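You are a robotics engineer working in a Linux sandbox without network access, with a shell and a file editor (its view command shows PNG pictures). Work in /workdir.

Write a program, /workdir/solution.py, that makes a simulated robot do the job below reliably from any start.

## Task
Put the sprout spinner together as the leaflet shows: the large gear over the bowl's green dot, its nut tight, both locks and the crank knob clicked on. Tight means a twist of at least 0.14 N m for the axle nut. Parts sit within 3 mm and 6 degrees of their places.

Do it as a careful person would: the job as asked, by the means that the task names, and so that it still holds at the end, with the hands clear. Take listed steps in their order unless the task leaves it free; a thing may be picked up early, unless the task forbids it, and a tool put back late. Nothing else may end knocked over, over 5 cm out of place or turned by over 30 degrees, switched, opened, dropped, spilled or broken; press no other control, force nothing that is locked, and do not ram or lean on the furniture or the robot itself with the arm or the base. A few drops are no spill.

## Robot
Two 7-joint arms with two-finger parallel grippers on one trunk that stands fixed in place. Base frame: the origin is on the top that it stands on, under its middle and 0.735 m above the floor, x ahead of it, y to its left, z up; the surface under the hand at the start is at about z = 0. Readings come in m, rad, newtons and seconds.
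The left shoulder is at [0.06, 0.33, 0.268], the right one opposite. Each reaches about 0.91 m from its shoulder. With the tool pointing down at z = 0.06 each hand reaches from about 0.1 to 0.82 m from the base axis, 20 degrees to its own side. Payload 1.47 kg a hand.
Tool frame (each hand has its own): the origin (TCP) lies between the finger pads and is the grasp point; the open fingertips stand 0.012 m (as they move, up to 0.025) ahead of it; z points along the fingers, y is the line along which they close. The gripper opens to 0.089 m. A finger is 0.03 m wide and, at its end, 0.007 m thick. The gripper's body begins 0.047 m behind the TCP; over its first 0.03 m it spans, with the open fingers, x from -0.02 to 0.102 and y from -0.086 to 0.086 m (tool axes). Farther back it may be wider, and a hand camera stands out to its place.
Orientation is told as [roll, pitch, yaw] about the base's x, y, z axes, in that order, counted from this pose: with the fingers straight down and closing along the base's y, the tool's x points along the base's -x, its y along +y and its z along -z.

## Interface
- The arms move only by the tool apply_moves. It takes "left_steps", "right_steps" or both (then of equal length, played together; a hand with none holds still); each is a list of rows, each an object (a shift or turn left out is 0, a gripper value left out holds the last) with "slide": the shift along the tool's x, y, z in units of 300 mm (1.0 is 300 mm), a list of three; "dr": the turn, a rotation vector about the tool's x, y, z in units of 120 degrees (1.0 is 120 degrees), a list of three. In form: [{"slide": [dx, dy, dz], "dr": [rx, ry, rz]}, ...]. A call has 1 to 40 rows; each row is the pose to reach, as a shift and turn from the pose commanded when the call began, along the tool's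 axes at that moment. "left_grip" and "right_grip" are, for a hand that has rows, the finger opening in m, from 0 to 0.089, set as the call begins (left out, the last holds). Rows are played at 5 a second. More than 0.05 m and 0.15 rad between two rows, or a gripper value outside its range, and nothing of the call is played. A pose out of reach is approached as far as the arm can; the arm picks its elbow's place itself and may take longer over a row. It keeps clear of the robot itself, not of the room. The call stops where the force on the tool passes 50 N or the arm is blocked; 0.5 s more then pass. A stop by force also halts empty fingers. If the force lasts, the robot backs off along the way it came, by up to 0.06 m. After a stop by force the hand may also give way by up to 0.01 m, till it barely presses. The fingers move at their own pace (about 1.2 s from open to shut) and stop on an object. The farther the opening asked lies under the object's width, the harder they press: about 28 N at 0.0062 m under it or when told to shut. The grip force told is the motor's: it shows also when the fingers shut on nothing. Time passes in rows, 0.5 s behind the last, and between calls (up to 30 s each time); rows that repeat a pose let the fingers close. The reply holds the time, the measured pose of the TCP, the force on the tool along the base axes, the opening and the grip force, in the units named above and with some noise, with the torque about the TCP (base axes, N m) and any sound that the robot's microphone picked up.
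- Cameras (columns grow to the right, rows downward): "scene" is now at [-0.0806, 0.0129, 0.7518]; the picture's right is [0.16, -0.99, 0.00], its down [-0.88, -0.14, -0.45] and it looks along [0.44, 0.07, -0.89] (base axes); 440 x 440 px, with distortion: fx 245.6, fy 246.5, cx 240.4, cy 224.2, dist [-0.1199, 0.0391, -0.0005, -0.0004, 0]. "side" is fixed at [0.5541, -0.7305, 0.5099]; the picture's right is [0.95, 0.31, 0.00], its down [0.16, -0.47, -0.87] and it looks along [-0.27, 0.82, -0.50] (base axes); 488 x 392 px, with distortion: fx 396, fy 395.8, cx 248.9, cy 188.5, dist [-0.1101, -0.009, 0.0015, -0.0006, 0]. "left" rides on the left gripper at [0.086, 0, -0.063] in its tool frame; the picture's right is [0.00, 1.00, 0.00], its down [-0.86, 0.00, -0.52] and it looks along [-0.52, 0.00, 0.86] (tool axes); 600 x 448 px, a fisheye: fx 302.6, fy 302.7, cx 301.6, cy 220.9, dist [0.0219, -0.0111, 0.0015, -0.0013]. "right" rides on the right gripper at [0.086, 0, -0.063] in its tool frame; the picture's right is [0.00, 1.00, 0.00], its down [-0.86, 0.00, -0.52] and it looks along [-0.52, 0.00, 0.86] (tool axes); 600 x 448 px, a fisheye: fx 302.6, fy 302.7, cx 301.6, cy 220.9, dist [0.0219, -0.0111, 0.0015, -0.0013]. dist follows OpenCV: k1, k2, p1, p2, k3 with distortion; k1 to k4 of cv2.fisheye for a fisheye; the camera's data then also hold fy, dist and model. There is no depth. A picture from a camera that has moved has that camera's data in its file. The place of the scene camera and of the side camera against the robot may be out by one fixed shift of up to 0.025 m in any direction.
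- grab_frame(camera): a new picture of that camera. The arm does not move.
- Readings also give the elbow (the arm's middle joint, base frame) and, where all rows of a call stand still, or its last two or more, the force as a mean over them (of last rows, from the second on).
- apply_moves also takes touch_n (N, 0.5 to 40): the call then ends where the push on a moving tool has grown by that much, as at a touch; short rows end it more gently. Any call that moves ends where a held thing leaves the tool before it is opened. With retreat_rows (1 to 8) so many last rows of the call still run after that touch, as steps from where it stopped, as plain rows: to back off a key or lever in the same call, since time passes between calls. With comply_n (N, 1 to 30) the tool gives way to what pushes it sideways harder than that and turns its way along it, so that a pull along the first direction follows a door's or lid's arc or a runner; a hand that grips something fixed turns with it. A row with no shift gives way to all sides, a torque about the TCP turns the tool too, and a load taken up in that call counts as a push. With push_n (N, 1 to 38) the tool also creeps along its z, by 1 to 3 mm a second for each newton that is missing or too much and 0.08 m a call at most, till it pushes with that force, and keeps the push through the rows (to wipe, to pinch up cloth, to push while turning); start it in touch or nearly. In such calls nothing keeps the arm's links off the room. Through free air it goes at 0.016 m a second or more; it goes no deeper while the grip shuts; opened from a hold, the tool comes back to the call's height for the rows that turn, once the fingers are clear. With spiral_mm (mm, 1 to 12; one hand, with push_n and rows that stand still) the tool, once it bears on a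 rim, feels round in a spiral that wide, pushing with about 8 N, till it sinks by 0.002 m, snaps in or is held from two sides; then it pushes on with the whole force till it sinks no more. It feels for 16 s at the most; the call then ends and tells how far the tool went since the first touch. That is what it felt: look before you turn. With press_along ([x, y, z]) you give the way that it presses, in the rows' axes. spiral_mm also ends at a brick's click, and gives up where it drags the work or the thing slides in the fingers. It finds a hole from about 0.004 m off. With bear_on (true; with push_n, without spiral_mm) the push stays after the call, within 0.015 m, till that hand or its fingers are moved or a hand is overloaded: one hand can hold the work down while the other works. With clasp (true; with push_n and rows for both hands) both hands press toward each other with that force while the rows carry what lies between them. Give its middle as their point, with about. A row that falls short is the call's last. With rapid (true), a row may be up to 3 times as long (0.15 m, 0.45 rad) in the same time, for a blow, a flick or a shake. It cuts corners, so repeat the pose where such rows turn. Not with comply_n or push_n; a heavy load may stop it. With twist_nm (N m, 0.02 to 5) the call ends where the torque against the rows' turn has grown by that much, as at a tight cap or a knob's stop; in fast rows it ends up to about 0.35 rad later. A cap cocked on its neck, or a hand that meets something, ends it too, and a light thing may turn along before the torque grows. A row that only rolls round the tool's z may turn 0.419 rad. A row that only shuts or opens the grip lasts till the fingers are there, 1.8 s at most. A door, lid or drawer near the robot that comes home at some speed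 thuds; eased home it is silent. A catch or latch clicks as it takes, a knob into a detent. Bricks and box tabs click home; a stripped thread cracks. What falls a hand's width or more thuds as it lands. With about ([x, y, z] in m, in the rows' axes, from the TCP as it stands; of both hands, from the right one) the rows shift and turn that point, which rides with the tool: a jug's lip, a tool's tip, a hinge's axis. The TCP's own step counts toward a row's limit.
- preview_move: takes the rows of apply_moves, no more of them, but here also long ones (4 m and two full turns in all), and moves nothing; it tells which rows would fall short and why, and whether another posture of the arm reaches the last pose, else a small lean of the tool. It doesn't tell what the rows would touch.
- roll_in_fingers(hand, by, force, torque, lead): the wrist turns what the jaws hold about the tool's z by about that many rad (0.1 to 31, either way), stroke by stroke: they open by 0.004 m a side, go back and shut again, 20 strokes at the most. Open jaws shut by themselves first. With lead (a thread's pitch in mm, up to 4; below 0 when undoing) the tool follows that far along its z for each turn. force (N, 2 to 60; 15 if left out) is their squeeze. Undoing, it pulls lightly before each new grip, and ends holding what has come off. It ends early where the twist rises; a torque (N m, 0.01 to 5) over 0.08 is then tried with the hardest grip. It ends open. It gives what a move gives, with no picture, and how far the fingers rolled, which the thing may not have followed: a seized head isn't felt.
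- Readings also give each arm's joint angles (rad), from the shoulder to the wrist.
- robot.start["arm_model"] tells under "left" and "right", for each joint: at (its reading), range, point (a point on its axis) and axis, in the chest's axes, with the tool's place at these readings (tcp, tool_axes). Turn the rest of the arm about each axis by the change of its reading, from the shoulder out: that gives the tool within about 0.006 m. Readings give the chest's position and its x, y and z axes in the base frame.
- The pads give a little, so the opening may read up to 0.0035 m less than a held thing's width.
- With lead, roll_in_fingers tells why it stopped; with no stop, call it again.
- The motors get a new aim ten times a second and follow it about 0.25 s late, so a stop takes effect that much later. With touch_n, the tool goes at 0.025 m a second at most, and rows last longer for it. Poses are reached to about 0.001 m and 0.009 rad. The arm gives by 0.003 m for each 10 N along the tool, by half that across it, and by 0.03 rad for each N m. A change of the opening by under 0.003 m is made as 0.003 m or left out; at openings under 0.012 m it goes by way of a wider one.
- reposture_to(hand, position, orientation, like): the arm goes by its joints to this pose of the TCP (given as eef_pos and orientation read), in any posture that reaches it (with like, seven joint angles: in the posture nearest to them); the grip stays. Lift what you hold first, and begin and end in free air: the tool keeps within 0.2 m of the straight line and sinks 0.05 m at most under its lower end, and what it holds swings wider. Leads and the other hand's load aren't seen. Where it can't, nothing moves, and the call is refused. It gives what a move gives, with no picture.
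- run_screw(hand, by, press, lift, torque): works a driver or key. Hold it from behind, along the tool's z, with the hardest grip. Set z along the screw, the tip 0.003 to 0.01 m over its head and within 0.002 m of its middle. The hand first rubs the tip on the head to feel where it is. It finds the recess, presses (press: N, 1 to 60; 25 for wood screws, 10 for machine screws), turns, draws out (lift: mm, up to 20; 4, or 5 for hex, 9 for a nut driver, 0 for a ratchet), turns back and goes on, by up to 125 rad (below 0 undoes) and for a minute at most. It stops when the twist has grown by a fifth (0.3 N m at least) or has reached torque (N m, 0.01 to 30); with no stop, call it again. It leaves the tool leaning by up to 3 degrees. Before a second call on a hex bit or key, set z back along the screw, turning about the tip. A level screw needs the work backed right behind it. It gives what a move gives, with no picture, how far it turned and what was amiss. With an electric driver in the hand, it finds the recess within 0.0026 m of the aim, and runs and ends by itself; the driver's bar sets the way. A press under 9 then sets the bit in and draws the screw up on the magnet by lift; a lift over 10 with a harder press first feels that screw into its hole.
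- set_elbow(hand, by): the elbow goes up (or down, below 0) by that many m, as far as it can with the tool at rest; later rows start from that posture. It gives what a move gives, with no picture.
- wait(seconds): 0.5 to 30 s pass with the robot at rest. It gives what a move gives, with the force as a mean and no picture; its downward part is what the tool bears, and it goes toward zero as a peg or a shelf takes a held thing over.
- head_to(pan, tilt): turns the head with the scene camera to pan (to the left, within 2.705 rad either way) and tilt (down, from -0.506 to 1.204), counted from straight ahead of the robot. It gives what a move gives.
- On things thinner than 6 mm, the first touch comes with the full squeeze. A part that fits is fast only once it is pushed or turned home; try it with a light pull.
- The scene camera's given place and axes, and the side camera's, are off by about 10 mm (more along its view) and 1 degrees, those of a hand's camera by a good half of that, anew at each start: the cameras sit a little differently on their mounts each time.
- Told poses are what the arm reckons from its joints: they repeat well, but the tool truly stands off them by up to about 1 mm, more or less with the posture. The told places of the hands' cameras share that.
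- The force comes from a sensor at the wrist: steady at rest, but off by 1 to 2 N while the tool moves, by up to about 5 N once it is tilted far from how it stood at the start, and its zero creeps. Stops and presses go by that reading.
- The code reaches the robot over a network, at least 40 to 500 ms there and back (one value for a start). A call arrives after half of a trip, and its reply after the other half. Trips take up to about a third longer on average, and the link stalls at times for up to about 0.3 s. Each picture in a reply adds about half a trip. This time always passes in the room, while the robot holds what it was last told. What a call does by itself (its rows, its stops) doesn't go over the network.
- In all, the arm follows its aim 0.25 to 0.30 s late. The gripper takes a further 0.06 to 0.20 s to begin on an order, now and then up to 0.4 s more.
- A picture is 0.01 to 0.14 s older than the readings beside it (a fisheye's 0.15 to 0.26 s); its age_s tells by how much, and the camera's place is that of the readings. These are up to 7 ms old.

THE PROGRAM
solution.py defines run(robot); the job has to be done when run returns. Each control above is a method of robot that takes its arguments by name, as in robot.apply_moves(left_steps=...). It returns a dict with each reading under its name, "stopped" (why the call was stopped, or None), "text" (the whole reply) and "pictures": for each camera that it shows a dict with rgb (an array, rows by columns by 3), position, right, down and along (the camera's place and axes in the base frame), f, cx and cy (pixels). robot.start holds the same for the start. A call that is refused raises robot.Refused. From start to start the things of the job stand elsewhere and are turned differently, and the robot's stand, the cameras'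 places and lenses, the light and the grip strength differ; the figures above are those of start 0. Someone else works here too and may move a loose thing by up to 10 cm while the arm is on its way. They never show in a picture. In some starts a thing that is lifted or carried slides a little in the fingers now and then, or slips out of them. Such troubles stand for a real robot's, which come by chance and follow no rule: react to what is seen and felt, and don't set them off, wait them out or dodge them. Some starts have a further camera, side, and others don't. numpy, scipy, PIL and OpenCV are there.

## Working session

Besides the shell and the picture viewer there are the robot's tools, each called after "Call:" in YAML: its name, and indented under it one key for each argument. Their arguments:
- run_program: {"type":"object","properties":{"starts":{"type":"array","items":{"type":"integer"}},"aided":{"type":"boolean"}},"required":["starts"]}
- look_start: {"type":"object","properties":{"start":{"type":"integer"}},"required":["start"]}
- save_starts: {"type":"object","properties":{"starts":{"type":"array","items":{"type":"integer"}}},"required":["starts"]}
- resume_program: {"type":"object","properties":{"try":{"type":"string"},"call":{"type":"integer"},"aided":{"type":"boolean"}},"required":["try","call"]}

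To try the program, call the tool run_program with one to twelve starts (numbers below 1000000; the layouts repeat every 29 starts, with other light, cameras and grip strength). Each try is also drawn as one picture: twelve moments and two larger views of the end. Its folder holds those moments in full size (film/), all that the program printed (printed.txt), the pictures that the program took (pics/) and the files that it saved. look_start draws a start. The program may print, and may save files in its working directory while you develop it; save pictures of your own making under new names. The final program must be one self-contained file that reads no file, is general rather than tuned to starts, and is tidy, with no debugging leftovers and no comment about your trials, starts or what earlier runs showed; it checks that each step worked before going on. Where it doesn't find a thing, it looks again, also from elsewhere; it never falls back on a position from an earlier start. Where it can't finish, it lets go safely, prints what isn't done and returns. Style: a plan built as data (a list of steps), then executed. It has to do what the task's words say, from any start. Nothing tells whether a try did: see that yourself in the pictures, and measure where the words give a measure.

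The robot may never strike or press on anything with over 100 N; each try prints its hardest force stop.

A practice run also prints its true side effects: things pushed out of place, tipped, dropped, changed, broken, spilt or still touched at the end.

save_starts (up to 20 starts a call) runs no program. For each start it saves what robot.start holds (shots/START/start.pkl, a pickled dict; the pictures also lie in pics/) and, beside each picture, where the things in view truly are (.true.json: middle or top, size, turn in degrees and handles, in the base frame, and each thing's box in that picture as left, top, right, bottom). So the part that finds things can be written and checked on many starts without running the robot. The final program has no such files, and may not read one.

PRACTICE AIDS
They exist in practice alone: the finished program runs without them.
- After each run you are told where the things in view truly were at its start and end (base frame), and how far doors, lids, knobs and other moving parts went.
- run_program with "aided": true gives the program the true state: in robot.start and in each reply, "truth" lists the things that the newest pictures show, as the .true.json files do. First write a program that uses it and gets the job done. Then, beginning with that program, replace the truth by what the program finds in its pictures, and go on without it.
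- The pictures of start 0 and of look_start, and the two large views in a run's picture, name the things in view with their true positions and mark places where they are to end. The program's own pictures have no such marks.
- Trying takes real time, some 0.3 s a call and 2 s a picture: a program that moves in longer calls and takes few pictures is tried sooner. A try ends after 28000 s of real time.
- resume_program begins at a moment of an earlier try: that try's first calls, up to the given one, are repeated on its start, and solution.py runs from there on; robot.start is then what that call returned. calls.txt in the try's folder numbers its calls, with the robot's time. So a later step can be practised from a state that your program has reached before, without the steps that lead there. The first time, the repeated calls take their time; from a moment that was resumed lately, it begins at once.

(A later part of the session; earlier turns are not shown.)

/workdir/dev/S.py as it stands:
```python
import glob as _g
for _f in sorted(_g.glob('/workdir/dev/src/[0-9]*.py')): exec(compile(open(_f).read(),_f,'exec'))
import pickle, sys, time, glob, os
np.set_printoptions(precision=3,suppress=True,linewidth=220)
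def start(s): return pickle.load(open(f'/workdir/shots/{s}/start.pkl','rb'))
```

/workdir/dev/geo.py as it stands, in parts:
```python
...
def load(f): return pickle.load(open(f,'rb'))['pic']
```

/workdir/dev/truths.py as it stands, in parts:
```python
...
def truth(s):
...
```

```bash
cd /workdir/dev; cat src/55_finding.py src/60_room.py
```

```text
# ---------------------------------------------------------------- finding parts

SEARCH_CELL = 0.004
BOARD_TOP = 0.01


def search_grid(low, high, z):
    xs, ys = (np.arange(a, b, SEARCH_CELL) for a, b in zip(low[:2], high[:2]))
    return np.stack(np.broadcast_arrays(xs[:, None], ys, z), -1)


def disk_mean(image, inner, outer):
    """The mean of a map on the search grid over a ring round each cell."""
    steps = np.arange(-math.ceil(outer / SEARCH_CELL), math.ceil(outer / SEARCH_CELL) + 1) * SEARCH_CELL
    radii = np.hypot(steps[:, None], steps)
    kernel = ((radii >= inner) & (radii <= outer)).astype(np.float32)
    return cv2.filter2D(image, -1, kernel / kernel.sum(), borderType=cv2.BORDER_CONSTANT)


def sightings(kind, views, low, high, hiders=(), height=None):
    """Places that show a patch of the part's colour and size on bare table, as (likeness, place), the best first."""
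    grid = search_grid(low, high, height or (0.015 if kind.height < 0.05 else 0.8 * kind.height))
    outside = kind.extent + 3 * MM if kind.small else kind.radius + 0.01
    total, weights = 0, 0
    for view in views:
        uv = view.project(grid)
        visible = sample(view.visible(hiders), uv)
        own, bare = (sample(view.colour(name), uv) * visible for name in (kind.colour, 'bare'))
        seen, seen_around = disk_mean(visible, 0, 0.85 * kind.radius), disk_mean(visible, outside, outside + 0.012) + 1e-3
        inside = disk_mean(own, 0, 0.85 * kind.radius) / np.maximum(seen, 0.5)
        own, bare = (disk_mean(share, outside, outside + 0.012) / seen_around for share in (own, bare))
        weight = seen * (0.4 / length(grid - view.eye)) ** 4
        total += weight * inside * (1 - own) * (0.15 + 0.85 * bare ** 2)
        weights += weight
    likeness = ndimage.gaussian_filter(total / (weights + 0.05), 0.7)
    peaks = (likeness == ndimage.maximum_filter(likeness, round(2 * kind.extent / SEARCH_CELL))) & (likeness > 0.03)
    return sorted(zip(likeness[peaks], grid[peaks]), key=lambda sighting: -sighting[0])


def find_boards(views, low, high):
    grid = search_grid(low, high, BOARD_TOP)
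    total, weights = 0, 0
    for view in views:
        uv = view.project(grid)
        board, wood, seen = (sample(image, uv) for image in (view.colour('board'), view.colour('wood'), view.seen))
        weight = seen * (0.4 / length(grid - view.eye)) ** 4
        total, weights = total + weight * board, weights + weight * np.maximum(wood + board, 0.6)
    patches = cv2.morphologyEx(np.uint8(total / (weights + 0.02) > 0.5), cv2.MORPH_OPEN, disk(2))
    boards = []
    for outline in cv2.findContours(cv2.morphologyEx(patches, cv2.MORPH_CLOSE, disk(8)), cv2.RETR_EXTERNAL,
                                    cv2.CHAIN_APPROX_SIMPLE)[0]:
        if cv2.contourArea(outline) * SEARCH_CELL ** 2 > 0.02:
            centre, size, angle = cv2.minAreaRect(outline[..., ::-1].copy())
            shape = rod(0, BOARD_TOP / MM, 0.5, core=tuple((np.array(size) + 1) * SEARCH_CELL / MM / 2))
            boards.append(Thing(Kind('board', 'board', (shape,)),
                                pose(turn(Z, angle * DEG), np.r_[low[:2] + np.array(centre) * SEARCH_CELL, 0])))
    return boards


def board_distance(boards, places):
    """How far places lie outside the nearest board; less than zero on one."""
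    distance = np.full(np.shape(places)[:-1], np.inf)
    for board in boards:
        shape = board.kind.solids[0]
        beyond = abs(carry(inverse(board.pose), places)[..., :2]) - np.array(shape.core) * MM
        distance = np.minimum(distance, length(np.maximum(beyond, 0)) + np.minimum(beyond.max(-1), 0))
    return distance


def ground_at(boards, places):
    return BOARD_TOP * (board_distance(boards, places) < 0)


def resting_pose(kind, R, place, ground):
    """The part, turned by R, with its middle over the place and its lowest point on the ground."""
    T = pose(R, place - R @ kind.middle)
    return shift(Z * (ground - Thing(kind, T).bottom)) @ T


def attitude(tilt, azimuth):
    return turn(Z, azimuth) @ turn(Y, tilt)


def settled(kind, T, boards):
    """The pose on level ground that a fitted pose stands for, or None if the part leans on something."""
    thing, tilt = Thing(kind, T), tilt_of(T)
    rest = round(tilt / (math.pi / 2)) * math.pi / 2
    by_edge = abs(board_distance(boards, thing.middle)) < kind.extent + 4 * MM
    allowed = (5 if by_edge else 14) * DEG if kind.small else (1.5 if by_edge else 3) * DEG
    level = about(thing.middle, spin(np.cross(Z, axis_of(T)), rest - tilt)) @ T
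    ground = min((0, BOARD_TOP), key=lambda z: abs(Thing(kind, level).bottom - z))
    if abs(rest - tilt) < allowed and abs(Thing(kind, level).bottom - ground) < 4 * MM:
        return resting_pose(kind, level[:3, :3], thing.middle, ground)
    return None


def refine(kind, T, views, boards, hiders=()):
    """A close fit from a rough one, with the part turned the right way about its axis."""
    if kind.eared:
        T = fit(kind, turned_to_ears(kind, T, views), views, slack(5, 4, 4, 4), (5, 4), hiders).pose
    if kind.teeth:
        T = turned_to_teeth(kind, fit(kind, T, views, slack(3, 3, 8), (4, 4), hiders).pose, views, hiders)
    found = fit(kind, T, views, slack(3, 3, 10, 10), FINE, hiders)
    level = settled(kind, found.pose, boards)
    if level is not None:
        resting = fit(kind, level, views, slack(3, 0, 0, 10), FINE[1:], hiders)
        found = resting if resting.quality > 0.8 * found.quality else found
    if kind.mark:
        found.pose = turned_to_mark(kind, found.pose, views)[0]
    return found


def recognise(kind, place, views, boards, hiders=()):
    """Fits of a part near a place, one for each way in which it might lie there, the best first."""
    ways = [(0, 0), (180, 0)] if kind is not BOWL else [(0, 0)]
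    if kind.small:
        ways += [(tilt, azimuth) for tilt, step in ((45, 60), (90, 45), (135, 60)) for azimuth in range(0, 360, step)]
    rough = []
    for tilt, azimuth in ways:
        guess = resting_pose(kind, attitude(tilt * DEG, azimuth * DEG), place, ground_at(boards, place))
        if kind.eared:
            guess = turned_to_ears(kind, guess, views)
        leeway = slack(6, 3, 15, 15) if kind.small else slack(10, 4, 5, 5)
        rough.append(fit(kind, guess, views, leeway, (8, 5, 4) if kind.small else (16, 12, 8, 6, 4), hiders))
    distinct = []
    for option in sorted(rough, key=lambda f: -f.score):
        if all(angle_between(axis_of(option.pose), axis_of(other.pose)) > 25 * DEG for other in distinct):
            distinct.append(option)
    return sorted((refine(kind, option.pose, views, boards, hiders) for option in distinct[:4]), key=lambda f: -f.score)
# ---------------------------------------------------------------- the room

CELL = 0.01
CORNER = np.array([-0.5, -1.2, 0])
GROUND = np.moveaxis(np.indices((140, 240, 1))[..., 0], 0, -1) * CELL + CORNER
WORK_STRIP = GROUND[(abs(GROUND[..., 0] - 0.3) < 0.2) & (abs(GROUND[..., 1]) < 0.7)]
TALLEST = 0.29
FAR = 0.08

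BOARD = Kind('board', 'board', (rod(0, 10, 0.5, core=(149.5, 134.5)),))
FLANGE = Kind('flange', 'white', (rod(0, 14, 67),))
POLE = Kind('pole', 'black', (rod(0, 130, 50), rod(50, 130, 1, core=(110, 28)), rod(130, 800, 35, 120, at=(-20, 0))))


def cell_of(points):
    return (points - CORNER) / CELL


def hull_mask(cells):
    mask = np.zeros(GROUND.shape[:2], np.uint8)
    cv2.fillConvexPoly(mask, cv2.convexHull(np.int32(cells[:, ::-1])), 1)
    return mask > 0


class Room:
    """What stands on and round the table besides the parts, carved out along the lines of sight to bare table."""

    def __init__(self, views, things, bases):
        bare, seen = [], []
        for view in views:
            known = sum(view.silhouette(t.kind.solids, t.pose, 5) for t in things) > 0
            uv = view.project(GROUND)
            seen.append(sample(view.seen, uv) > 0.99)
            bare.append(seen[-1] & (sample(np.maximum(view.colour('wood') + view.colour('board'), known), uv) > 0.4))
        table = ndimage.binary_opening(ndimage.binary_closing(2 * np.sum(bare, 0) > np.sum(seen, 0)), iterations=2)
        table &= GROUND[..., 0] > 0.05
        patches, count = ndimage.label(table)
        sizes = np.bincount(patches.ravel())
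        self.table = table & (sizes > 0.2 * sizes[1:].max(initial=0))[patches]
        if not count:
            raise Trouble('the table is not in view')
        behind = GROUND[..., 0] < 0.14
        inside = hull_mask(np.argwhere(self.table))
        beside = inside[abs(GROUND[:, 0, 0] - 0.25) < 0.1].any(0)
        inside = np.where(GROUND[..., 0] < 0.35, beside, inside)
        for base in bases:
            inside |= length((GROUND - base)[..., :2]) < 0.15
        heights = np.where(self.table | behind, 0, TALLEST)
        for view, mask in zip(views, bare):
            landings = (mask & self.table).astype(np.float32)
            for z in np.arange(0.02, min(TALLEST, view.eye[2] - 0.05), 0.02):
                landing = view.eye + (GROUND + z * Z - view.eye) * view.eye[2] / (view.eye[2] - z)
                heights = np.where(sample(landings, cell_of(landing)[..., 1::-1]) > 0.99, np.minimum(heights, z), heights)
        self.heights = np.where(inside, ndimage.grey_closing(ndimage.grey_opening(heights, 2), 3), 1.0)
        levels = np.arange(0, TALLEST + 0.2, CELL)
        self.field = (ndimage.distance_transform_edt(self.heights[..., None] <= levels) - 0.5) * CELL

    def distance(self, points):
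        return ndimage.map_coordinates(self.field, np.moveaxis(cell_of(points), -1, 0), order=1, mode='nearest')
```

```bash
cd /workdir/dev; cat src/70_motion.py; cat rec.py D.py t21.py t24.py
```

```text
# ---------------------------------------------------------------- moving the arms

ROW_STEP, ROW_SWING = 0.04, 0.11
GOOD_CLEARANCE, LEAST_CLEARANCE = 0.025, 0.01


def apart(a, b):
    """The least distance between two sets of balls."""
    between = length(a[..., :, None, :3] - b[..., None, :, :3]) - a[..., :, None, 3] - b[..., None, :, 3]
    return between.min((-1, -2))


def joint_path(stops):
    return np.concatenate([np.linspace(a, b, math.ceil(abs(b - a).max() / 0.04), endpoint=False)
                           for a, b in zip(stops, stops[1:])] + [stops[-1:]])


class Link:
    """The robot's controls and its latest readings."""

    def __init__(self, robot):
        self.robot, self.reading = robot, robot.start

    def call(self, control, **arguments):
        try:
            reply = getattr(self.robot, control)(**arguments)
        except self.robot.Refused as refusal:
            raise Trouble(f'{control} was refused: {refusal}') from refusal
        if control != 'grab_frame':
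            self.reading = reply
        return reply


class Arm:
    """One arm with its gripper and camera. `load` is the thing it holds and `hold` that thing's pose in the tool."""

    def __init__(self, name, link):
        start = link.reading
        self.name, self.link = name, link
        self.chain = Chain(start['arm_model'][name], start['chest position'], start['chest axes'])
        self.base = self.chain.shoulder * [1, 1, 0]
        self.camera = Camera()
        self.lens = inverse(self.tool) @ told_frame(start['pictures'][name])
        self.load = self.hold = None

    def read(self, what):
        return np.array(self.link.reading[f'{self.name}_{what}'])

    @property
    def q(self):
        return self.read('joint angles')

    @property
    def gap(self):
        return float(np.clip(self.read('finger_gap'), 0, WIDEST))

    @property
    def tool(self):
        return pose(Rotation.from_euler('xyz', self.read('orientation')).as_matrix() @ FINGERS_DOWN, self.read('eef_pos'))

    def hand(self):
        """Balls that fill the hand and what it holds, in the tool frame."""
        held = [moved_balls(self.hold, self.load.kind.skin[::3])] if self.load else []
        return np.concatenate([hand_balls(self.gap)] + held)

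    def bulk(self, q):
        """A few balls that fill the whole arm."""
        return np.concatenate([*self.chain.balls(q), moved_balls(self.chain.forward(q), HAND_BULK)], -2)

    def play(self, poses, grip=None, **options):
        """Takes the tool through the poses, a row for each."""
        if grip is not None:
            options[f'{self.name}_grip'] = float(grip)
        ways = [untwist(inverse(self.tool) @ T) for T in poses]
        rows = [{'slide': (way[:3] / 0.3).tolist(), 'dr': (way[3:] / (120 * DEG)).tolist()} for way in ways]
        return self.link.call('apply_moves', **{f'{self.name}_steps': rows}, **options)

    def go(self, target, step=ROW_STEP, swing=ROW_SWING, rest=1, **options):
        """Moves the tool in a straight line. The elbow drifts meanwhile, so this is for short ways."""
        return self.play(line(self.tool, target, step, swing) + [target] * rest, **options)

    def swing_to(self, q, target):
        """Moves the joints evenly to a posture, in legs along which the tool stays near the straight line."""
        tcp = place_of(self.chain.forward(np.linspace(self.q, q, 9)))
        if length(tcp - np.linspace(tcp[0], tcp[-1], 9)).max() > 0.12 or min(tcp[[0, -1], 2]) - tcp[:, 2].min() > 0.03:
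            halfway = (self.q + q) / 2
            self.swing_to(halfway, self.chain.forward(halfway))
            return self.swing_to(q, target)
        orientation = Rotation.from_matrix(target[:3, :3] @ FINGERS_DOWN).as_euler('xyz')
        reply = self.link.call('reposture_to', hand=self.name, position=place_of(target).tolist(),
                               orientation=orientation.tolist(), like=q.tolist())
        if reply['stopped'] or self.miss(target) > 8 * MM:
            raise Trouble(f'the {self.name} arm was stopped on its way: {reply["stopped"]}')

    def follow(self, stops, target=None):
        for q in stops[1:-1]:
            if abs(q - self.q).max() > 0.1:
                self.swing_to(q, self.chain.forward(q))
        self.swing_to(stops[-1], self.chain.forward(stops[-1]) if target is None else target)

    def miss(self, target):
        """How far the tool stands off a pose, a turn counting by what it does 0.05 m away."""
        way = untwist(inverse(self.tool) @ target)
        return length(way[:3]) + 0.05 * length(way[3:])

    def set_fingers(self, gap):
        return self.play([self.tool], grip=gap)

    def facing(self, target, distance, azimuth, pitch):
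        """The tool pose that puts the target in the middle of the hand camera's picture."""
        R = turn(Z, azimuth) @ turn(Y, pitch) @ FINGERS_DOWN
        return pose(R, target - R @ carry(self.lens, distance * Z))

    def raised(self, q, height):
        tool = self.chain.forward(q)
        above = q if tool[2, 3] >= height else self.chain.posture(shift(Z * (height - tool[2, 3])) @ tool)
        return above if above is not None and abs(above - q).max() < 1.5 else None

    def resting(self, azimuth, radius, height, like):
        """A posture with the fingers down and the last joint as in `like`."""
        q = self.chain.posture(pose(turn(Z, math.pi) @ FINGERS_DOWN, self.base + radius * X + height * Z))
        return np.r_[q[0] + azimuth * self.chain.axis[0, 2], q[1:6], like[6]]

    def routes(self, goal):
        """Lists of postures that lead to the goal, the plainest first."""
        start, middle = self.q, (self.q + goal) / 2
        ends = [angle_about(Z, X, place_of(self.chain.forward(q)) - self.base) for q in (start, goal)]
        detours = [[]] + [[self.resting(np.mean(ends), *via, middle)] for via in ((0.42, 0.3), (0.32, 0.36))]
        detours += [[self.resting(azimuth, *via, q) for azimuth, q in zip(ends, (start, goal))]
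                    for via in ((0.42, 0.3), (0.55, 0.33), (0.3, 0.3))]
        for detour in detours:
            for leave, arrive in ((0, 0), (0.18, 0), (0, 0.18), (0.18, 0.18), (0.25, 0.25), (0.33, 0.33)):
                stops = [start, self.raised(start, leave), *detour, self.raised(goal, arrive), goal]
                if all(q is not None for q in stops):
                    yield stops


class Workspace:
    """Both arms and all that they must keep clear of."""

    def __init__(self, robot):
        self.link = Link(robot)
        self.arms = [Arm(name, self.link) for name in ('left', 'right')]
        self.fixtures = [Thing(POLE, pose())] + [Thing(FLANGE, shift(arm.base)) for arm in self.arms]
        self.columns = np.concatenate([arm.chain.column for arm in self.arms])
        self.boards, self.parts, self.room = [], [], None

    def other(self, arm):
        return self.arms[arm is self.arms[0]]

    def robot_balls(self):
        return np.concatenate([self.columns] + [group for arm in self.arms for group in (
            *arm.chain.balls(arm.q), moved_balls(arm.tool, hand_balls(arm.gap)))])

    def clearance(self, balls, ignore=()):
        """How far sets of balls stay from the table and all that stands on it, up to FAR."""
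        points, radii = balls[..., :3], balls[..., 3]
        distance = np.minimum(points[..., 2], self.room.distance(points))
        for thing in self.fixtures + self.boards + self.parts:
            near = length(points - thing.middle) < thing.kind.extent + radii + FAR
            if near.any() and thing not in ignore:
                local = carry(inverse(thing.pose), points[near])
                distance[near] = np.minimum(distance[near], thing.kind.distance(local))
        return np.minimum((distance - radii).min(-1), FAR)

    def arm_clearance(self, arm, q):
        """How far an arm stays from the room, from both columns and from itself."""
        inner, outer = arm.chain.balls(q)
        hand = moved_balls(arm.chain.forward(q), hand_balls(arm.gap)[::2])
        other = self.other(arm).chain
        shoulder = np.r_[other.column, [[*other.shoulder, 0.08]]]
        return np.min([self.clearance(outer, [arm.load]), apart(outer, shoulder), apart(hand, shoulder),
                       apart(hand, arm.chain.column), apart(hand, inner)], 0)

    def posture_clearance(self, arm, q):
        hand = moved_balls(arm.chain.forward(q), arm.hand())
        return np.minimum(self.clearance(hand, [arm.load]), self.arm_clearance(arm, q))

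    def route_clearance(self, arm, stops, avoid=None):
        """The least clearance along a route, leaving aside the stretches that just lead out of a tight end."""
        path = joint_path(stops)
        clearance = self.posture_clearance(arm, path)
        if avoid is not None:
            clearance = np.minimum(clearance, apart(arm.bulk(path), avoid))
        tcp = place_of(arm.chain.forward(path))
        eased = np.min([clearance[end] - 2 * MM + 0.15 * length(tcp - tcp[end]) for end in (0, -1)], 0)
        return clearance[clearance < eased].min(initial=FAR)

    def free_routes(self, arm, goal, avoid=None):
        """The routes with good clearance, and then those with just enough."""
        tight = []
        for stops in arm.routes(goal):
            clearance = self.route_clearance(arm, stops, avoid)
            if clearance > GOOD_CLEARANCE:
                yield stops
            elif clearance > LEAST_CLEARANCE:
                tight.append((-clearance, len(tight), stops))
        yield from (stops for _, _, stops in sorted(tight))

    def make_way(self, idle, swept):
        """Parks the idle arm where the working one, sweeping through these balls, will not come."""
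        if apart(idle.bulk(idle.q), swept) > 0.04:
            return True
        working, side = self.other(idle), np.sign(idle.base[1])
        spots = np.array([idle.resting(side * azimuth * DEG, radius, height, idle.q) for azimuth in range(-30, 110, 15)
                          for radius, height in ((0.3, 0.36), (0.42, 0.36), (0.3, 0.55))])
        room = apart(idle.bulk(spots), swept)
        merit = np.minimum(room, 0.2) - 0.04 * abs(spots - idle.q).max(1)
        good = np.flatnonzero((room > 0.025) & (self.posture_clearance(idle, spots) > GOOD_CLEARANCE))
        for q in spots[good[np.argsort(-merit[good])][:4]]:
            for stops in self.free_routes(idle, q, working.bulk(working.q)):
                idle.follow(stops)
                return True
        return False

    def travel(self, arm, target, goal, then=()):
        """Takes an arm to a tool pose in the posture `goal`, with room to go on to the poses `then`."""
        onward = [q for q in map(arm.chain.posture, then) if q is not None]
        for stops in itertools.islice(self.free_routes(arm, goal), 4):
            swept = arm.bulk(np.array([*joint_path(stops)[::3], goal, *onward])).reshape(-1, 4)
            if self.make_way(self.other(arm), swept):
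                return arm.follow(stops, target)
        raise Trouble(f'the {arm.name} arm has no free way')

    def easiest(self, arm, targets):
        """The tool poses that the arm can take, as (effort, pose, posture), the least effort first."""
        targets = np.reshape(targets, (-1, 4, 4))
        q = arm.chain.postures(targets)
        which = np.flatnonzero(np.isfinite(q).all(1))
        clearance = np.zeros(len(q))
        clearance[which] = self.posture_clearance(arm, q[which])
        which = np.flatnonzero(clearance > LEAST_CLEARANCE)
        effort = arm.chain.strain(q) + 0.25 * abs(q - arm.q).max(1) + 2 * ramp(clearance, 0.035, 0)
        return [(effort[i], targets[i], q[i]) for i in which[np.argsort(effort[which])]]

    def reach_any(self, arm, options):
        for _, target, q in options[:4]:
            try:
                self.travel(arm, target, q)
                return True
            except Trouble as trouble:
                print(trouble)
        return False

    def snap(self, arm):
        picture = self.link.call('grab_frame', camera=arm.name)['pictures'][arm.name]
        return View(picture, arm.camera, self.robot_balls())
import pickle as _pickle, time as _time, os as _os, builtins as _builtins
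_log = open('log.txt', 'w', buffering=1)
def log(*a): _builtins.print(*a, file=_log)


class Recorder:
    """Practice only: logs every call and keeps every picture with the readings beside it."""
    def __init__(self, robot):
        self.robot, self.Refused, self.start, self.n = robot, robot.Refused, robot.start, 0
        self.last, self.tag, self.shots, self.t0 = robot.start, '', 0, _time.time()
        self.calls = open('calls.pkl', 'wb')
    def __getattr__(self, name):
        def call(**k):
            short = {a: (len(v) if a.endswith('steps') else np.round(v, 4).tolist() if not isinstance(v, (str, bool)) else v) for a, v in k.items() if a not in ('position', 'orientation', 'like')}
            self.n += 1
            try: r = getattr(self.robot, name)(**k)
            except self.Refused as e:
                log(f'  #{self.n} REFUSED', name, short, e); _pickle.dump((self.n, name, k, str(e)), self.calls); self.calls.flush(); raise
            _pickle.dump((self.n, name, k, {a: v for a, v in r.items() if a != 'pictures'}), self.calls); self.calls.flush()
            if name == 'grab_frame':
                self.shots += 1
                _pickle.dump({'pic': r['pictures'][k['camera']], 'cam': k['camera'], 'truth': r.get('truth'), 'tag': self.tag,
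                              'read': {a: v for a, v in self.last.items() if a not in ('pictures', 'arm_model')}}, open(f'v{self.n:04d}.pkl', 'wb'))
                log(f'  #{self.n} snap {k["camera"]} {self.tag}')
            elif name == 'preview_move':
                if 'every row' not in r['text']: log(f'  #{self.n} preview', short, r['text'][:400].replace('\n', ' | '))
            else:
                self.last = r; h = k.get('hand') or ('left' if 'left_steps' in k else 'right')
                known = ('time', 'chest', 'head pan', 'left_', 'right_', 'stops so far', 'left joints allow', 'right joints allow')
                extra = [l for l in r['text'].split('\n') if not l.startswith(known)]
                f = lambda a, s=1, d=1: np.round(np.array(r[h + '_' + a]) * s, d).tolist()
                log(f'  #{self.n} t={r["time"]:.1f} w={_time.time() - self.t0:.0f} {name[:6]} {short} p{f("eef_pos", 1000)} F{f("contact_force")} M{f("moment", 1, 2)} gap {f("finger_gap", 1000)} q{f("joint angles", 1, 2)}', *extra)
            return r
        return call
from S import *
from mont import mont
RUNS={int(d.split('start')[-1]):d for d in sorted(glob.glob('/workdir/runs/017_*')+glob.glob('/workdir/runs/020_*')+glob.glob('/workdir/runs/021_*')+glob.glob('/workdir/runs/022_*')) if os.path.exists(d+'/truth.pkl')}
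class FakeRobot:
    Refused=Exception
    def __init__(s,st): s.start=st
class Run:
    def __init__(s,n):
        d=s.dir=RUNS[n] if isinstance(n,int) else '/workdir/runs/'+n; s.n=n; s.st=pickle.load(open(d+'/start.pkl','rb'))
        s.truth=pickle.load(open(d+'/truth.pkl','rb')) if os.path.exists(d+'/truth.pkl') else None
        s.w=w=Workspace(FakeRobot(s.st)); s.cams={a.name:a.camera for a in w.arms}; s.arms={a.name:a for a in w.arms}
        s.first={k:View(p,s.cams.get(k) or Camera(),w.robot_balls()) for k,p in s.st['pictures'].items()}
        for v in s.first.values(): v.learn_cast(WORK_STRIP)
        s.raw={int(f[-8:-4]):pickle.load(open(f,'rb')) for f in sorted(glob.glob(d+'/v*.pkl'))}; s.cache={}
        s.survey=s.views('survey')
        for v in s.survey: v.learn_cast(WORK_STRIP)
    def view(s,k):
        if k not in s.cache:
            x=s.raw[k]; s.w.link.reading=x['read']; v=View(x['pic'],s.cams.get(x['cam']) or Camera(),s.w.robot_balls())
            v.truth,v.tag,v.cam,v.k,v.tool=x['truth'],x['tag'],x['cam'],k,s.arms[x['cam']].tool if x['cam'] in s.arms else None; s.cache[k]=v
        return s.cache[k]
    def views(s,tag,cam=None): return [s.view(k) for k,x in s.raw.items() if x['tag'].startswith(tag) and cam in (None,x['cam'])]
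    def tags(s): return list(dict.fromkeys(x['tag'] for x in s.raw.values()))
    def true(s,name): return s.truth[name]
def bgr(v): return np.ascontiguousarray(v.rgb[:,:,::-1])
def show_room(r,k=2):
    im=cv2.applyColorMap(np.uint8(np.clip(r.heights/.35,0,1)*255),cv2.COLORMAP_VIRIDIS); im[r.table]=(120,160,200)
    return cv2.resize(im[::-1,::-1][:110],None,fx=k,fy=k,interpolation=cv2.INTER_NEAREST)
def draw(v,kind,T,size=460,half=None,gam=.7,extra=None,edges=True):
    c=v.project(carry(T,kind.middle)); half=half or max(kind.extent*v.scale(carry(T,kind.middle))*1.25,20); k=size/2/half
    M=np.array([[k,0,size/2-k*c[0]],[0,k,size/2-k*c[1]]])
    im=cv2.warpAffine(v.rgb[:,:,::-1],M,(size,size),flags=cv2.INTER_CUBIC).astype(np.float32)
    im=np.ascontiguousarray((255*np.clip(im/max(np.percentile(im,99.5),1),0,1)**gam).astype(np.uint8))
    e=Edges(kind,T,v,v.seen,2)
    if len(e.points) and edges:
        for p,m,o in zip(e.uv,e.match,e.outer):
            q=M@np.r_[p,1]; cv2.circle(im,tuple(int(x*16) for x in q),20,(0,255,0) if m>NO_EDGE else (255,0,255),-1,cv2.LINE_AA,4)
    for s in kind.metal*edges:
        for p in v.project(carry(T,s.rims[0].reshape(-1,3))):
            q=M@np.r_[p,1]; cv2.circle(im,tuple(int(x*16) for x in q),12,(255,255,0),-1,cv2.LINE_AA,4)
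    if extra: cv2.putText(im,extra,(3,size-6),0,.42,(0,255,255),1,cv2.LINE_AA)
    return im
def tpose(t,kind):
    c=np.array(t['centre']); return pose(turn(Z,t['yaw']*DEG),[c[0],c[1],t['foot_top_z'][0]])
def calibrate(r,verbose=False):
    T=tpose(r.true('spinner bowl')[0],BOWL); out={}
    for h in r.cams:
        vs=r.views('calib',h)+[v for v in r.survey if v.cam==h]; r.cams[h].mount=pose()
        f=fit(BOWL,T,vs,np.array([5*MM,5*MM,1e-5,1e-5,1e-5,.05]),(16,12,8,6,5,3,2,2,1.5),camera=r.cams[h]); out[h]=f
        if verbose: print(r.n,h,len(vs),'err',((place_of(f.pose)-place_of(T))*1000).round(1),round((yaw_of(f.pose)-yaw_of(T))/DEG,1),'mount',(untwist(r.cams[h].mount)*1000).round(1),'q',round(f.quality,2))
    return out
def calibrated(n):
    r=Run(n); f=f'/tmp/cal_{n}.pkl'
    if not os.path.exists(f): calibrate(r); pickle.dump({h:c.mount for h,c in r.cams.items()},open(f,'wb'))
    for h,m in pickle.load(open(f,'rb')).items(): r.cams[h].mount=m
    return r
from D import *
KINDS={'spinner basket':BASKET,'drive disc':DISC,'spinner lid':LID,'small gear':SMALL_GEAR,'large gear':LARGE_GEAR,'lid lock':LOCK,'axle nut':NUT,'black crank knob':KNOB}
def instances(name,runs=None):
    for n in runs or RUNS:
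        r=calibrated(n)
        for tag in r.tags():
            if tag.startswith(name):
                xy=np.array(tag.split()[-2:],float); vs=r.views(tag)
                ts=[min([t for t in v.truth if t['name']==name],key=lambda t:length(np.array(t['centre'][:2])-xy),default=None) for v in vs]
                ok=[i for i,t in enumerate(ts) if t and length(np.array(t['centre'][:2])-xy)<.003]
                if ok: yield r,ts[ok[0]],[vs[i] for i in ok]
if __name__=='__main__':
    ims=[]
    for name in sys.argv[2:]:
        k=KINDS[name]; c=0
        for r,t,vs in instances(name):
            if t['tilt']>2 and k is not KNOB: continue
            v=min(vs,key=lambda v:unit(v.eye-t['centre'])[2]); T=tpose(t,k) if k is not KNOB else shift(np.array(t['centre'])-k.middle)
            ims.append(draw(v,k,T,320,edges=False,extra=f"{r.n} el {math.asin(unit(v.eye-t['centre'])[2])/DEG:.0f}")); c+=1
            if c==int(sys.argv[1]): break
    mont(ims,5)
from t21 import *
KINDS['spinner bowl']=BOWL
LOW,HIGH=np.array([.04,-1.05]),np.array([.62,1.05])
if __name__=='__main__':
  for n in RUNS:
    r=calibrated(n); t0=time.time(); vs=r.survey; out=[]; tr=r.view(min(r.raw)).truth
    B=find_boards(vs,LOW,HIGH); be=[]
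    for b in B:
        t=min(r.true('spinner parts board'),key=lambda t:length(np.array(t['centre'])-place_of(b.pose)))
        be.append((np.round((place_of(b.pose)-t['centre'])[:2]*1000).tolist(),np.round(np.sort(b.kind.solids[0].core)*2-[270,300]).tolist(),round(wrap(yaw_of(b.pose)/DEG-t['yaw'],90),1)))
    for name,k in KINDS.items():
        S=sightings(k,vs,LOW,HIGH); m=2 if k is LOCK else 1
        good=[i for i,(l,p) in enumerate(S) if any(length((p-t['centre'])[:2])<.012+.2*k.radius for t in r.true(name))]
        bad=[l for i,(l,p) in enumerate(S) if i not in good]
        out.append(f"{k.name[:6]} {'!' if good[:m]!=list(range(m)) else ''}{','.join(f'{S[i][0]:.2f}' for i in good)}/{max(bad,default=0):.2f}")
    print(n,' '.join(out),be,round(time.time()-t0,1))
```

```bash
cd /workdir/dev; cat c1.py mock.py S.py build.py mont.py truths.py t12.py t13.py calls.py; ls /workdir/runs /workdir/runs/020_start0 | head -80; python3 -c "
import pickle;t=pickle.load(open('/workdir/runs/020_start0/truth.pkl','rb'))
for k,v in t.items(): print(k,v)"
```

```text
def run(robot):
    robot = Recorder(robot); st = robot.start
    _pickle.dump(st, open('start.pkl', 'wb'))
    w = Workspace(robot); cams = {a.name: a.camera for a in w.arms}
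    views = [View(p, cams.get(n) or Camera(), w.robot_balls()) for n, p in st['pictures'].items()]
    for v in views: v.learn_cast(WORK_STRIP)
    w.room = Room(views, [], [a.base for a in w.arms])
    ys = GROUND[w.room.table][:, 1]; mid = (ys.min() + ys.max()) / 2; log('table', ys.min(), ys.max())
    truth = {}
    def note(t):
        for x in t or []:
            if 'size' in x and not any(length(np.array(x['centre']) - c['centre']) < .03 for c in truth.get(x['name'], [])): truth.setdefault(x['name'], []).append(x)
    note(st.get('truth'))
    def snap(arm, tag):
        robot.tag = tag; r = w.link.call('grab_frame', camera=arm.name); note(r.get('truth'))
        return View(r['pictures'][arm.name], arm.camera, w.robot_balls())
    def visit(arm, opts, tag):
        if w.reach_any(arm, opts):
            best = min(opts[:4], key=lambda o: arm.miss(o[1]))
            log('    planned q', best[2].round(2), 'miss', round(arm.miss(best[1]) * 1000, 2))
            return snap(arm, tag)
        print('NO VIEW', tag, len(opts))
    sv = []
    for dy in (0.42, 0.2, 0.0, -0.2, -0.42):
        target = np.array([0.33, mid + dy, 0])
        for arm in sorted(w.arms, key=lambda a: abs(length(target - a.base) - 0.35) + .1 * (np.sign(a.base[1]) != np.sign(dy))):
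            opts = w.easiest(arm, [arm.facing(target, 0.44, az * DEG, p) for az in (-40, -20, 0, 20, 40, 140, 160, 180, 200, 220) for p in (.4, .54)])
            v = visit(arm, opts, 'survey')
            if v: sv.append(v); break
    for v in sv: v.learn_cast(WORK_STRIP)
    rough = Kind('x', 'white', (rod(0, 105, 105),))
    for n, l in truth.items():
        if 'board' in n or 'leaflet' in n: continue
        for x in l:
            c = x['centre']; w.parts.append(Thing(Kind(n, 'white', (rod(0, x['foot_top_z'][1] * 1000, x['size'][0] * 500),)), shift([c[0], c[1], 0])))
    leaf = truth['sprout spinner leaflet'][0]['centre']
    H = np.where(abs(GROUND[..., 1] - leaf[1]) < .23, np.clip((GROUND[..., 0] - leaf[0] + .125) * 1.4, 0, .28), 0)
    H = np.where(w.room.heights > .9, 1, H)
    w.room.field = (ndimage.distance_transform_edt(H[..., None] <= np.arange(0, TALLEST + 0.2, CELL)) - 0.5) * CELL
    bowl = np.array(truth['spinner bowl'][0]['centre']) * [1, 1, 0] + .085 * Z
    for arm in w.arms:
        out = bowl - arm.base; r = length(out[:2]); az = math.atan2(out[1], out[0])
        p = arm.base + unit(out * [1, 1, 0]) * np.clip(r, .3, .6) + .215 * Z
        turns = [-2.3, -.77, .77, 2.3]
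        tools = [pose(turn(Z, az + math.pi + a) @ FINGERS_DOWN, p) for a in turns]
        if abs(arm.chain.posture(tools[0])[6] - arm.q[6]) > abs(arm.chain.posture(tools[-1])[6] - arm.q[6]): tools = tools[::-1]
        for T in tools: visit(arm, w.easiest(arm, [T]), 'calib')
        visit(arm, w.easiest(arm, [arm.facing(bowl, .17, a, .54) for a in circle(12)]), 'calib')
        for thing in sorted([t for t in w.parts if 'bowl' not in t.kind.name and (t.pose[1, 3] > bowl[1]) == (arm.name == 'left')], key=lambda t: t.pose[1, 3]):
            c = thing.middle; d = .15 + .6 * thing.kind.radius; tag = f'{thing.kind.name} {c[0]:.3f} {c[1]:.3f}'
            seen = []
            for k in range(3):
                for extra in (0, .04, .08):
                    T = [arm.facing(c, d + extra, a, p) for a in circle(18) for p in ((-.27, 0, .27, .54, .8, 1.1) if k < 2 else (-.2, 0, .2))]
                    T = [t for t in T if all(angle_between(axis_of(t @ arm.lens), s) > 28 * DEG for s in seen)]
                    opts = w.easiest(arm, T)
                    if opts: break
                v = visit(arm, opts, tag)
                if v: seen.append(axis_of(v.frame))
    _pickle.dump(truth, open('truth.pkl', 'wb'))
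"""Kinematic stand-in for the robot: plays rows with a nominal-posture IK, returns the start pictures."""
import numpy as np, pickle
class Refused(Exception): pass
class Mock:
    Refused=Refused
    def __init__(s,G,st):
        s.G=G; s.start=st; s.r={k:v for k,v in st.items() if k not in('pictures','arm_model')}; s.t=0
        s.c={h:G['Chain'](st['arm_model'][h],st['chest position'],st['chest axes']) for h in('left','right')}
        s.lens={h:np.linalg.inv(s.tool(h))@G['told_frame'](st['pictures'][h]) for h in s.c}
    def tool(s,h):
        G=s.G; return G['pose'](G['Rotation'].from_euler('xyz',s.r[h+'_orientation']).as_matrix()@G['FINGERS_DOWN'],s.r[h+'_eef_pos'])
    def preview_move(s,**k): return {'text':'every row is in reach'}
    def apply_moves(s,**k):
        G=s.G; s.r=dict(s.r)
        for h in s.c:
            if h+'_steps' not in k: continue
            T0=s.tool(h); q=np.array(s.r[h+'_joint angles']); last=np.zeros(6); rows=k[h+'_steps']; assert 1<=len(rows)<=40
            for row in rows:
                v=np.r_[np.array(row['slide'])*.3,np.array(row['dr'])*np.radians(120)]
                if np.linalg.norm((v-last)[:3])>.05 or np.linalg.norm((v-last)[3:])>.15: raise Refused(f'row too long {v-last}')
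                last=v; T=T0@G['twist'](v); q2=s.c[h].posture(T); q=q if q2 is None else q2
            s.r[h+'_joint angles']=q.tolist(); s.r[h+'_eef_pos']=T[:3,3].tolist(); s.r[h+'_orientation']=G['Rotation'].from_matrix(T[:3,:3]@G['FINGERS_DOWN']).as_euler('xyz').tolist()
            if h+'_grip' in k: s.r[h+'_finger_gap']=k[h+'_grip']
            s.r['time']+=len(rows)*.2+.7
        s.r['text']=''; return s.r
    def reposture_to(s,hand,position,orientation,like):
        s.r=dict(s.r); h=hand; s.r['time']+=abs(np.array(like)-s.r[h+'_joint angles']).max()/.8+.5
        s.r[h+'_joint angles']=like; s.r[h+'_eef_pos']=position; s.r[h+'_orientation']=orientation; s.r['text']=''; return s.r
    def grab_frame(s,camera):
        p=dict(s.start['pictures'][camera]); return {'pictures':{camera:p},'truth':s.start.get('truth')}
import glob as _g
for _f in sorted(_g.glob('/workdir/dev/src/[0-9]*.py')): exec(compile(open(_f).read(),_f,'exec'))
import pickle, sys, time, glob, os
np.set_printoptions(precision=3,suppress=True,linewidth=220)
def start(s): return pickle.load(open(f'/workdir/shots/{s}/start.pkl','rb'))
import sys,glob,os
def source(extra=()):
    files=sorted(glob.glob('/workdir/dev/src/[0-9]*.py'))
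    return '\n\n'.join(open(f).read() for f in files+list(extra))
if __name__=='__main__':
    s=source(sys.argv[1:]); open('/workdir/solution.py','w').write(s); compile(s,'solution.py','exec'); print(len(s.split('\n')),'lines')
import cv2,numpy as np,sys
def mont(files,cols,scale=1,out='/workdir/view/m.png',labels=None):
    ims=[cv2.imread(f) if isinstance(f,str) else f for f in files]
    ims=[cv2.resize(i,None,fx=scale,fy=scale,interpolation=cv2.INTER_CUBIC if scale>1 else cv2.INTER_AREA) for i in ims]
    h=max(i.shape[0] for i in ims); w=max(i.shape[1] for i in ims)
    rows=(len(ims)+cols-1)//cols
    M=np.zeros((rows*h,cols*w,3),np.uint8)
    for k,i in enumerate(ims):
        i=i.copy()
        if labels: cv2.putText(i,str(labels[k]),(3,14),0,0.5,(0,255,255),1,cv2.LINE_AA)
        M[k//cols*h:k//cols*h+i.shape[0],k%cols*w:k%cols*w+i.shape[1]]=i
    cv2.imwrite(out,M)
if __name__=='__main__':
    import os
    mont(sys.argv[4:],int(sys.argv[1]),float(sys.argv[2]),sys.argv[3],labels=['/'.join(f.split('/')[-3:]) for f in sys.argv[4:]])
import json,glob,pickle,sys
def truth(s):
    d={}
    out=[]
    for f in sorted(glob.glob(f'/workdir/shots/{s}/pics/*.true.json')):
        for t in json.load(open(f))['things']:
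            k=(t['name'],tuple(t['centre']))
            if k not in d:
                d[k]=t; out.append(t)
    return out
if __name__=='__main__':
    for s in range(29):
        st=pickle.load(open(f'/workdir/shots/{s}/start.pkl','rb'))
        print('==',s,list(st['pictures']),st['left_eef_pos'],st['right_eef_pos'],st['chest position'],st['head pan, tilt'])
        for t in sorted(truth(s),key=lambda t:t['name']):
            print('  ',t['name'],t['centre'],t['size'],t['yaw'],t['tilt'],t['foot_top_z'],{k:v for k,v in t.items() if k not in('name','centre','size','yaw','tilt','foot_top_z','box')})
import sys,os,pickle; sys.path.insert(0,'/workdir/dev')
from mock import Mock
from truths import truth
G={}; exec(compile(open('/workdir/solution.py').read(),'solution.py','exec'),G)
os.makedirs('/tmp/mk',exist_ok=True); os.chdir('/tmp/mk')
for s in map(int,sys.argv[1:]):
    st=pickle.load(open(f'/workdir/shots/{s}/start.pkl','rb')); st['truth']=truth(s); print('=====',s)
    G['run'](Mock(G,st))
import sys,os,pickle; sys.path.insert(0,'/workdir/dev')
import numpy as np
from mock import Mock
from truths import truth
G={}; exec(compile(open('/workdir/solution.py').read(),'solution.py','exec'),G); globals().update({k:v for k,v in G.items() if not k.startswith('__')})
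np.set_printoptions(precision=3,suppress=True,linewidth=200)
def why(w,arm,q):
    inner, outer = arm.chain.balls(q); hand = moved_balls(arm.chain.forward(q), arm.hand()); other = w.other(arm).chain
    sh = np.r_[other.column, [[*other.shoulder, 0.08]]]
    d=dict(hand=w.clearance(hand,[arm.load]),outer=w.clearance(outer),osh=apart(outer,sh),hsh=apart(hand,sh),hcol=apart(hand,arm.chain.column),hin=apart(hand,inner))
    return {k:round(float(v)*1000) for k,v in d.items() if v<.03}
e0=Workspace.easiest
def easiest(w,arm,T,**k):
    o=e0(w,arm,T,**k)
    if not o:
        print('  none for',arm.name)
        for t in T:
            q=arm.chain.posture(t)
            if q is not None: print('     ',place_of(t),q.round(2),why(w,arm,q))
    return o
Workspace.easiest=easiest
t0=Workspace.travel
def travel(w,arm,target,goal,*a,**k):
    try: return t0(w,arm,target,goal,*a,**k)
    except Trouble:
        print('  noway',arm.name,arm.q.round(2),goal.round(2),place_of(arm.tool),place_of(target))
        rs=sorted([(w.route_clearance(arm,st),k,st) for k,st in enumerate(arm.routes(goal))],reverse=True)[:3]
        for rc,k,st in rs:
            path=joint_path(st); c=w.posture_clearance(arm,path); i=c.argmin(); print('      ',k,len(path),i,round(rc*1000),why(w,arm,path[i]))
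        raise
Workspace.travel=travel
os.makedirs('/tmp/mk',exist_ok=True); os.chdir('/tmp/mk')
if __name__=='__main__':
  for s in map(int,sys.argv[1:]):
    st=pickle.load(open(f'/workdir/shots/{s}/start.pkl','rb')); st['truth']=truth(s); print('=====',s)
    G['run'](Mock(G,st))
import pickle
def calls(d):
    out=[]
    with open(f'/workdir/runs/{d}/calls.pkl','rb') as f:
        while True:
            try: out.append(pickle.load(f))
            except EOFError: return out
/workdir/runs:
003_start0
004_start0
005_start0
006_start0
007_start0
008_start0
009_start0
010_start0
011_start0
012_start0
013_start0
014_start0
015_start0
016_start0
017_start1
017_start2
017_start3
017_start6
018_start0
019_start19
020_start0
020_start11
020_start12
020_start16
020_start17
020_start22
020_start23
020_start3
020_start4
020_start5
020_start7
020_start9

/workdir/runs/020_start0:
calls.pkl
calls.txt
film
film.png
log.txt
pics
printed.txt
solution.py
start.pkl
truth.pkl
v0003.pkl
v0006.pkl
v0011.pkl
v0016.pkl
v0019.pkl
v0022.pkl
v0025.pkl
v0028.pkl
v0031.pkl
v0034.pkl
v0037.pkl
v0041.pkl
v0045.pkl
v0048.pkl
v0051.pkl
v0054.pkl
v0058.pkl
v0061.pkl
v0064.pkl
v0067.pkl
v0070.pkl
v0073.pkl
v0076.pkl
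v0079.pkl
v0082.pkl
v0085.pkl
v0088.pkl
v0091.pkl
v0094.pkl
v0097.pkl
v0100.pkl
v0103.pkl
v0106.pkl
v0109.pkl
v0112.pkl
spinner bowl [{'name': 'spinner bowl', 'centre': [0.293, 0.073, 0.052], 'size': [0.206, 0.158, 0.103], 'yaw': -105.0, 'tilt': 0, 'foot_top_z': [0.0, 0.103]}]
spinner basket [{'name': 'spinner basket', 'centre': [0.29, 0.355, 0.04], 'size': [0.134, 0.134, 0.06], 'yaw': 76.0, 'tilt': 0, 'foot_top_z': [0.01, 0.07]}]
drive disc [{'name': 'drive disc', 'centre': [0.438, 0.525, 0.033], 'size': [0.134, 0.134, 0.046], 'yaw': -84.0, 'tilt': 0, 'foot_top_z': [0.01, 0.056]}]
spinner lid [{'name': 'spinner lid', 'centre': [0.385, -0.193, 0.024], 'size': [0.206, 0.158, 0.029], 'yaw': -92.0, 'tilt': 0, 'foot_top_z': [0.01, 0.039]}]
small gear [{'name': 'small gear', 'centre': [0.304, 0.23, 0.01], 'size': [0.029, 0.028, 0.019], 'yaw': 129.0, 'tilt': 0, 'foot_top_z': [0.0, 0.019]}]
large gear [{'name': 'large gear', 'centre': [0.198, -0.144, 0.021], 'size': [0.074, 0.074, 0.021], 'yaw': -102.0, 'tilt': 0, 'foot_top_z': [0.01, 0.031]}]
lid lock [{'name': 'lid lock', 'centre': [0.165, 0.459, 0.01], 'size': [0.018, 0.018, 0.02], 'yaw': -115.0, 'tilt': 0, 'foot_top_z': [0.0, 0.02]}, {'name': 'lid lock', 'centre': [0.212, -0.284, 0.02], 'size': [0.018, 0.018, 0.02], 'yaw': 116.0, 'tilt': 0, 'foot_top_z': [0.01, 0.03]}]
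axle nut [{'name': 'axle nut', 'centre': [0.326, -0.377, 0.013], 'size': [0.025, 0.025, 0.026], 'yaw': -43.0, 'tilt': 0, 'foot_top_z': [0.0, 0.026]}]
black crank knob [{'name': 'black crank knob', 'centre': [0.208, -0.236, 0.02], 'size': [0.019, 0.019, 0.044], 'yaw': -7.0, 'tilt': 90, 'foot_top_z': [0.01, 0.029]}]
spinner parts board [{'name': 'spinner parts board', 'centre': [0.34, 0.4, 0.005], 'size': [0.27, 0.3, 0.01], 'yaw': -90.0, 'tilt': 0, 'foot_top_z': [0.0, 0.01]}, {'name': 'spinner parts board', 'centre': [0.325, -0.211, 0.005], 'size': [0.27, 0.3, 0.01], 'yaw': -92.0, 'tilt': 0, 'foot_top_z': [0.0, 0.01]}]
sprout spinner leaflet [{'name': 'sprout spinner leaflet', 'centre': [0.615, 0.069, 0.133], 'size': [0.42, 0.193, 0.265], 'yaw': -91.0, 'tilt': 0, 'foot_top_z': [0.0, 0.265]}]
```

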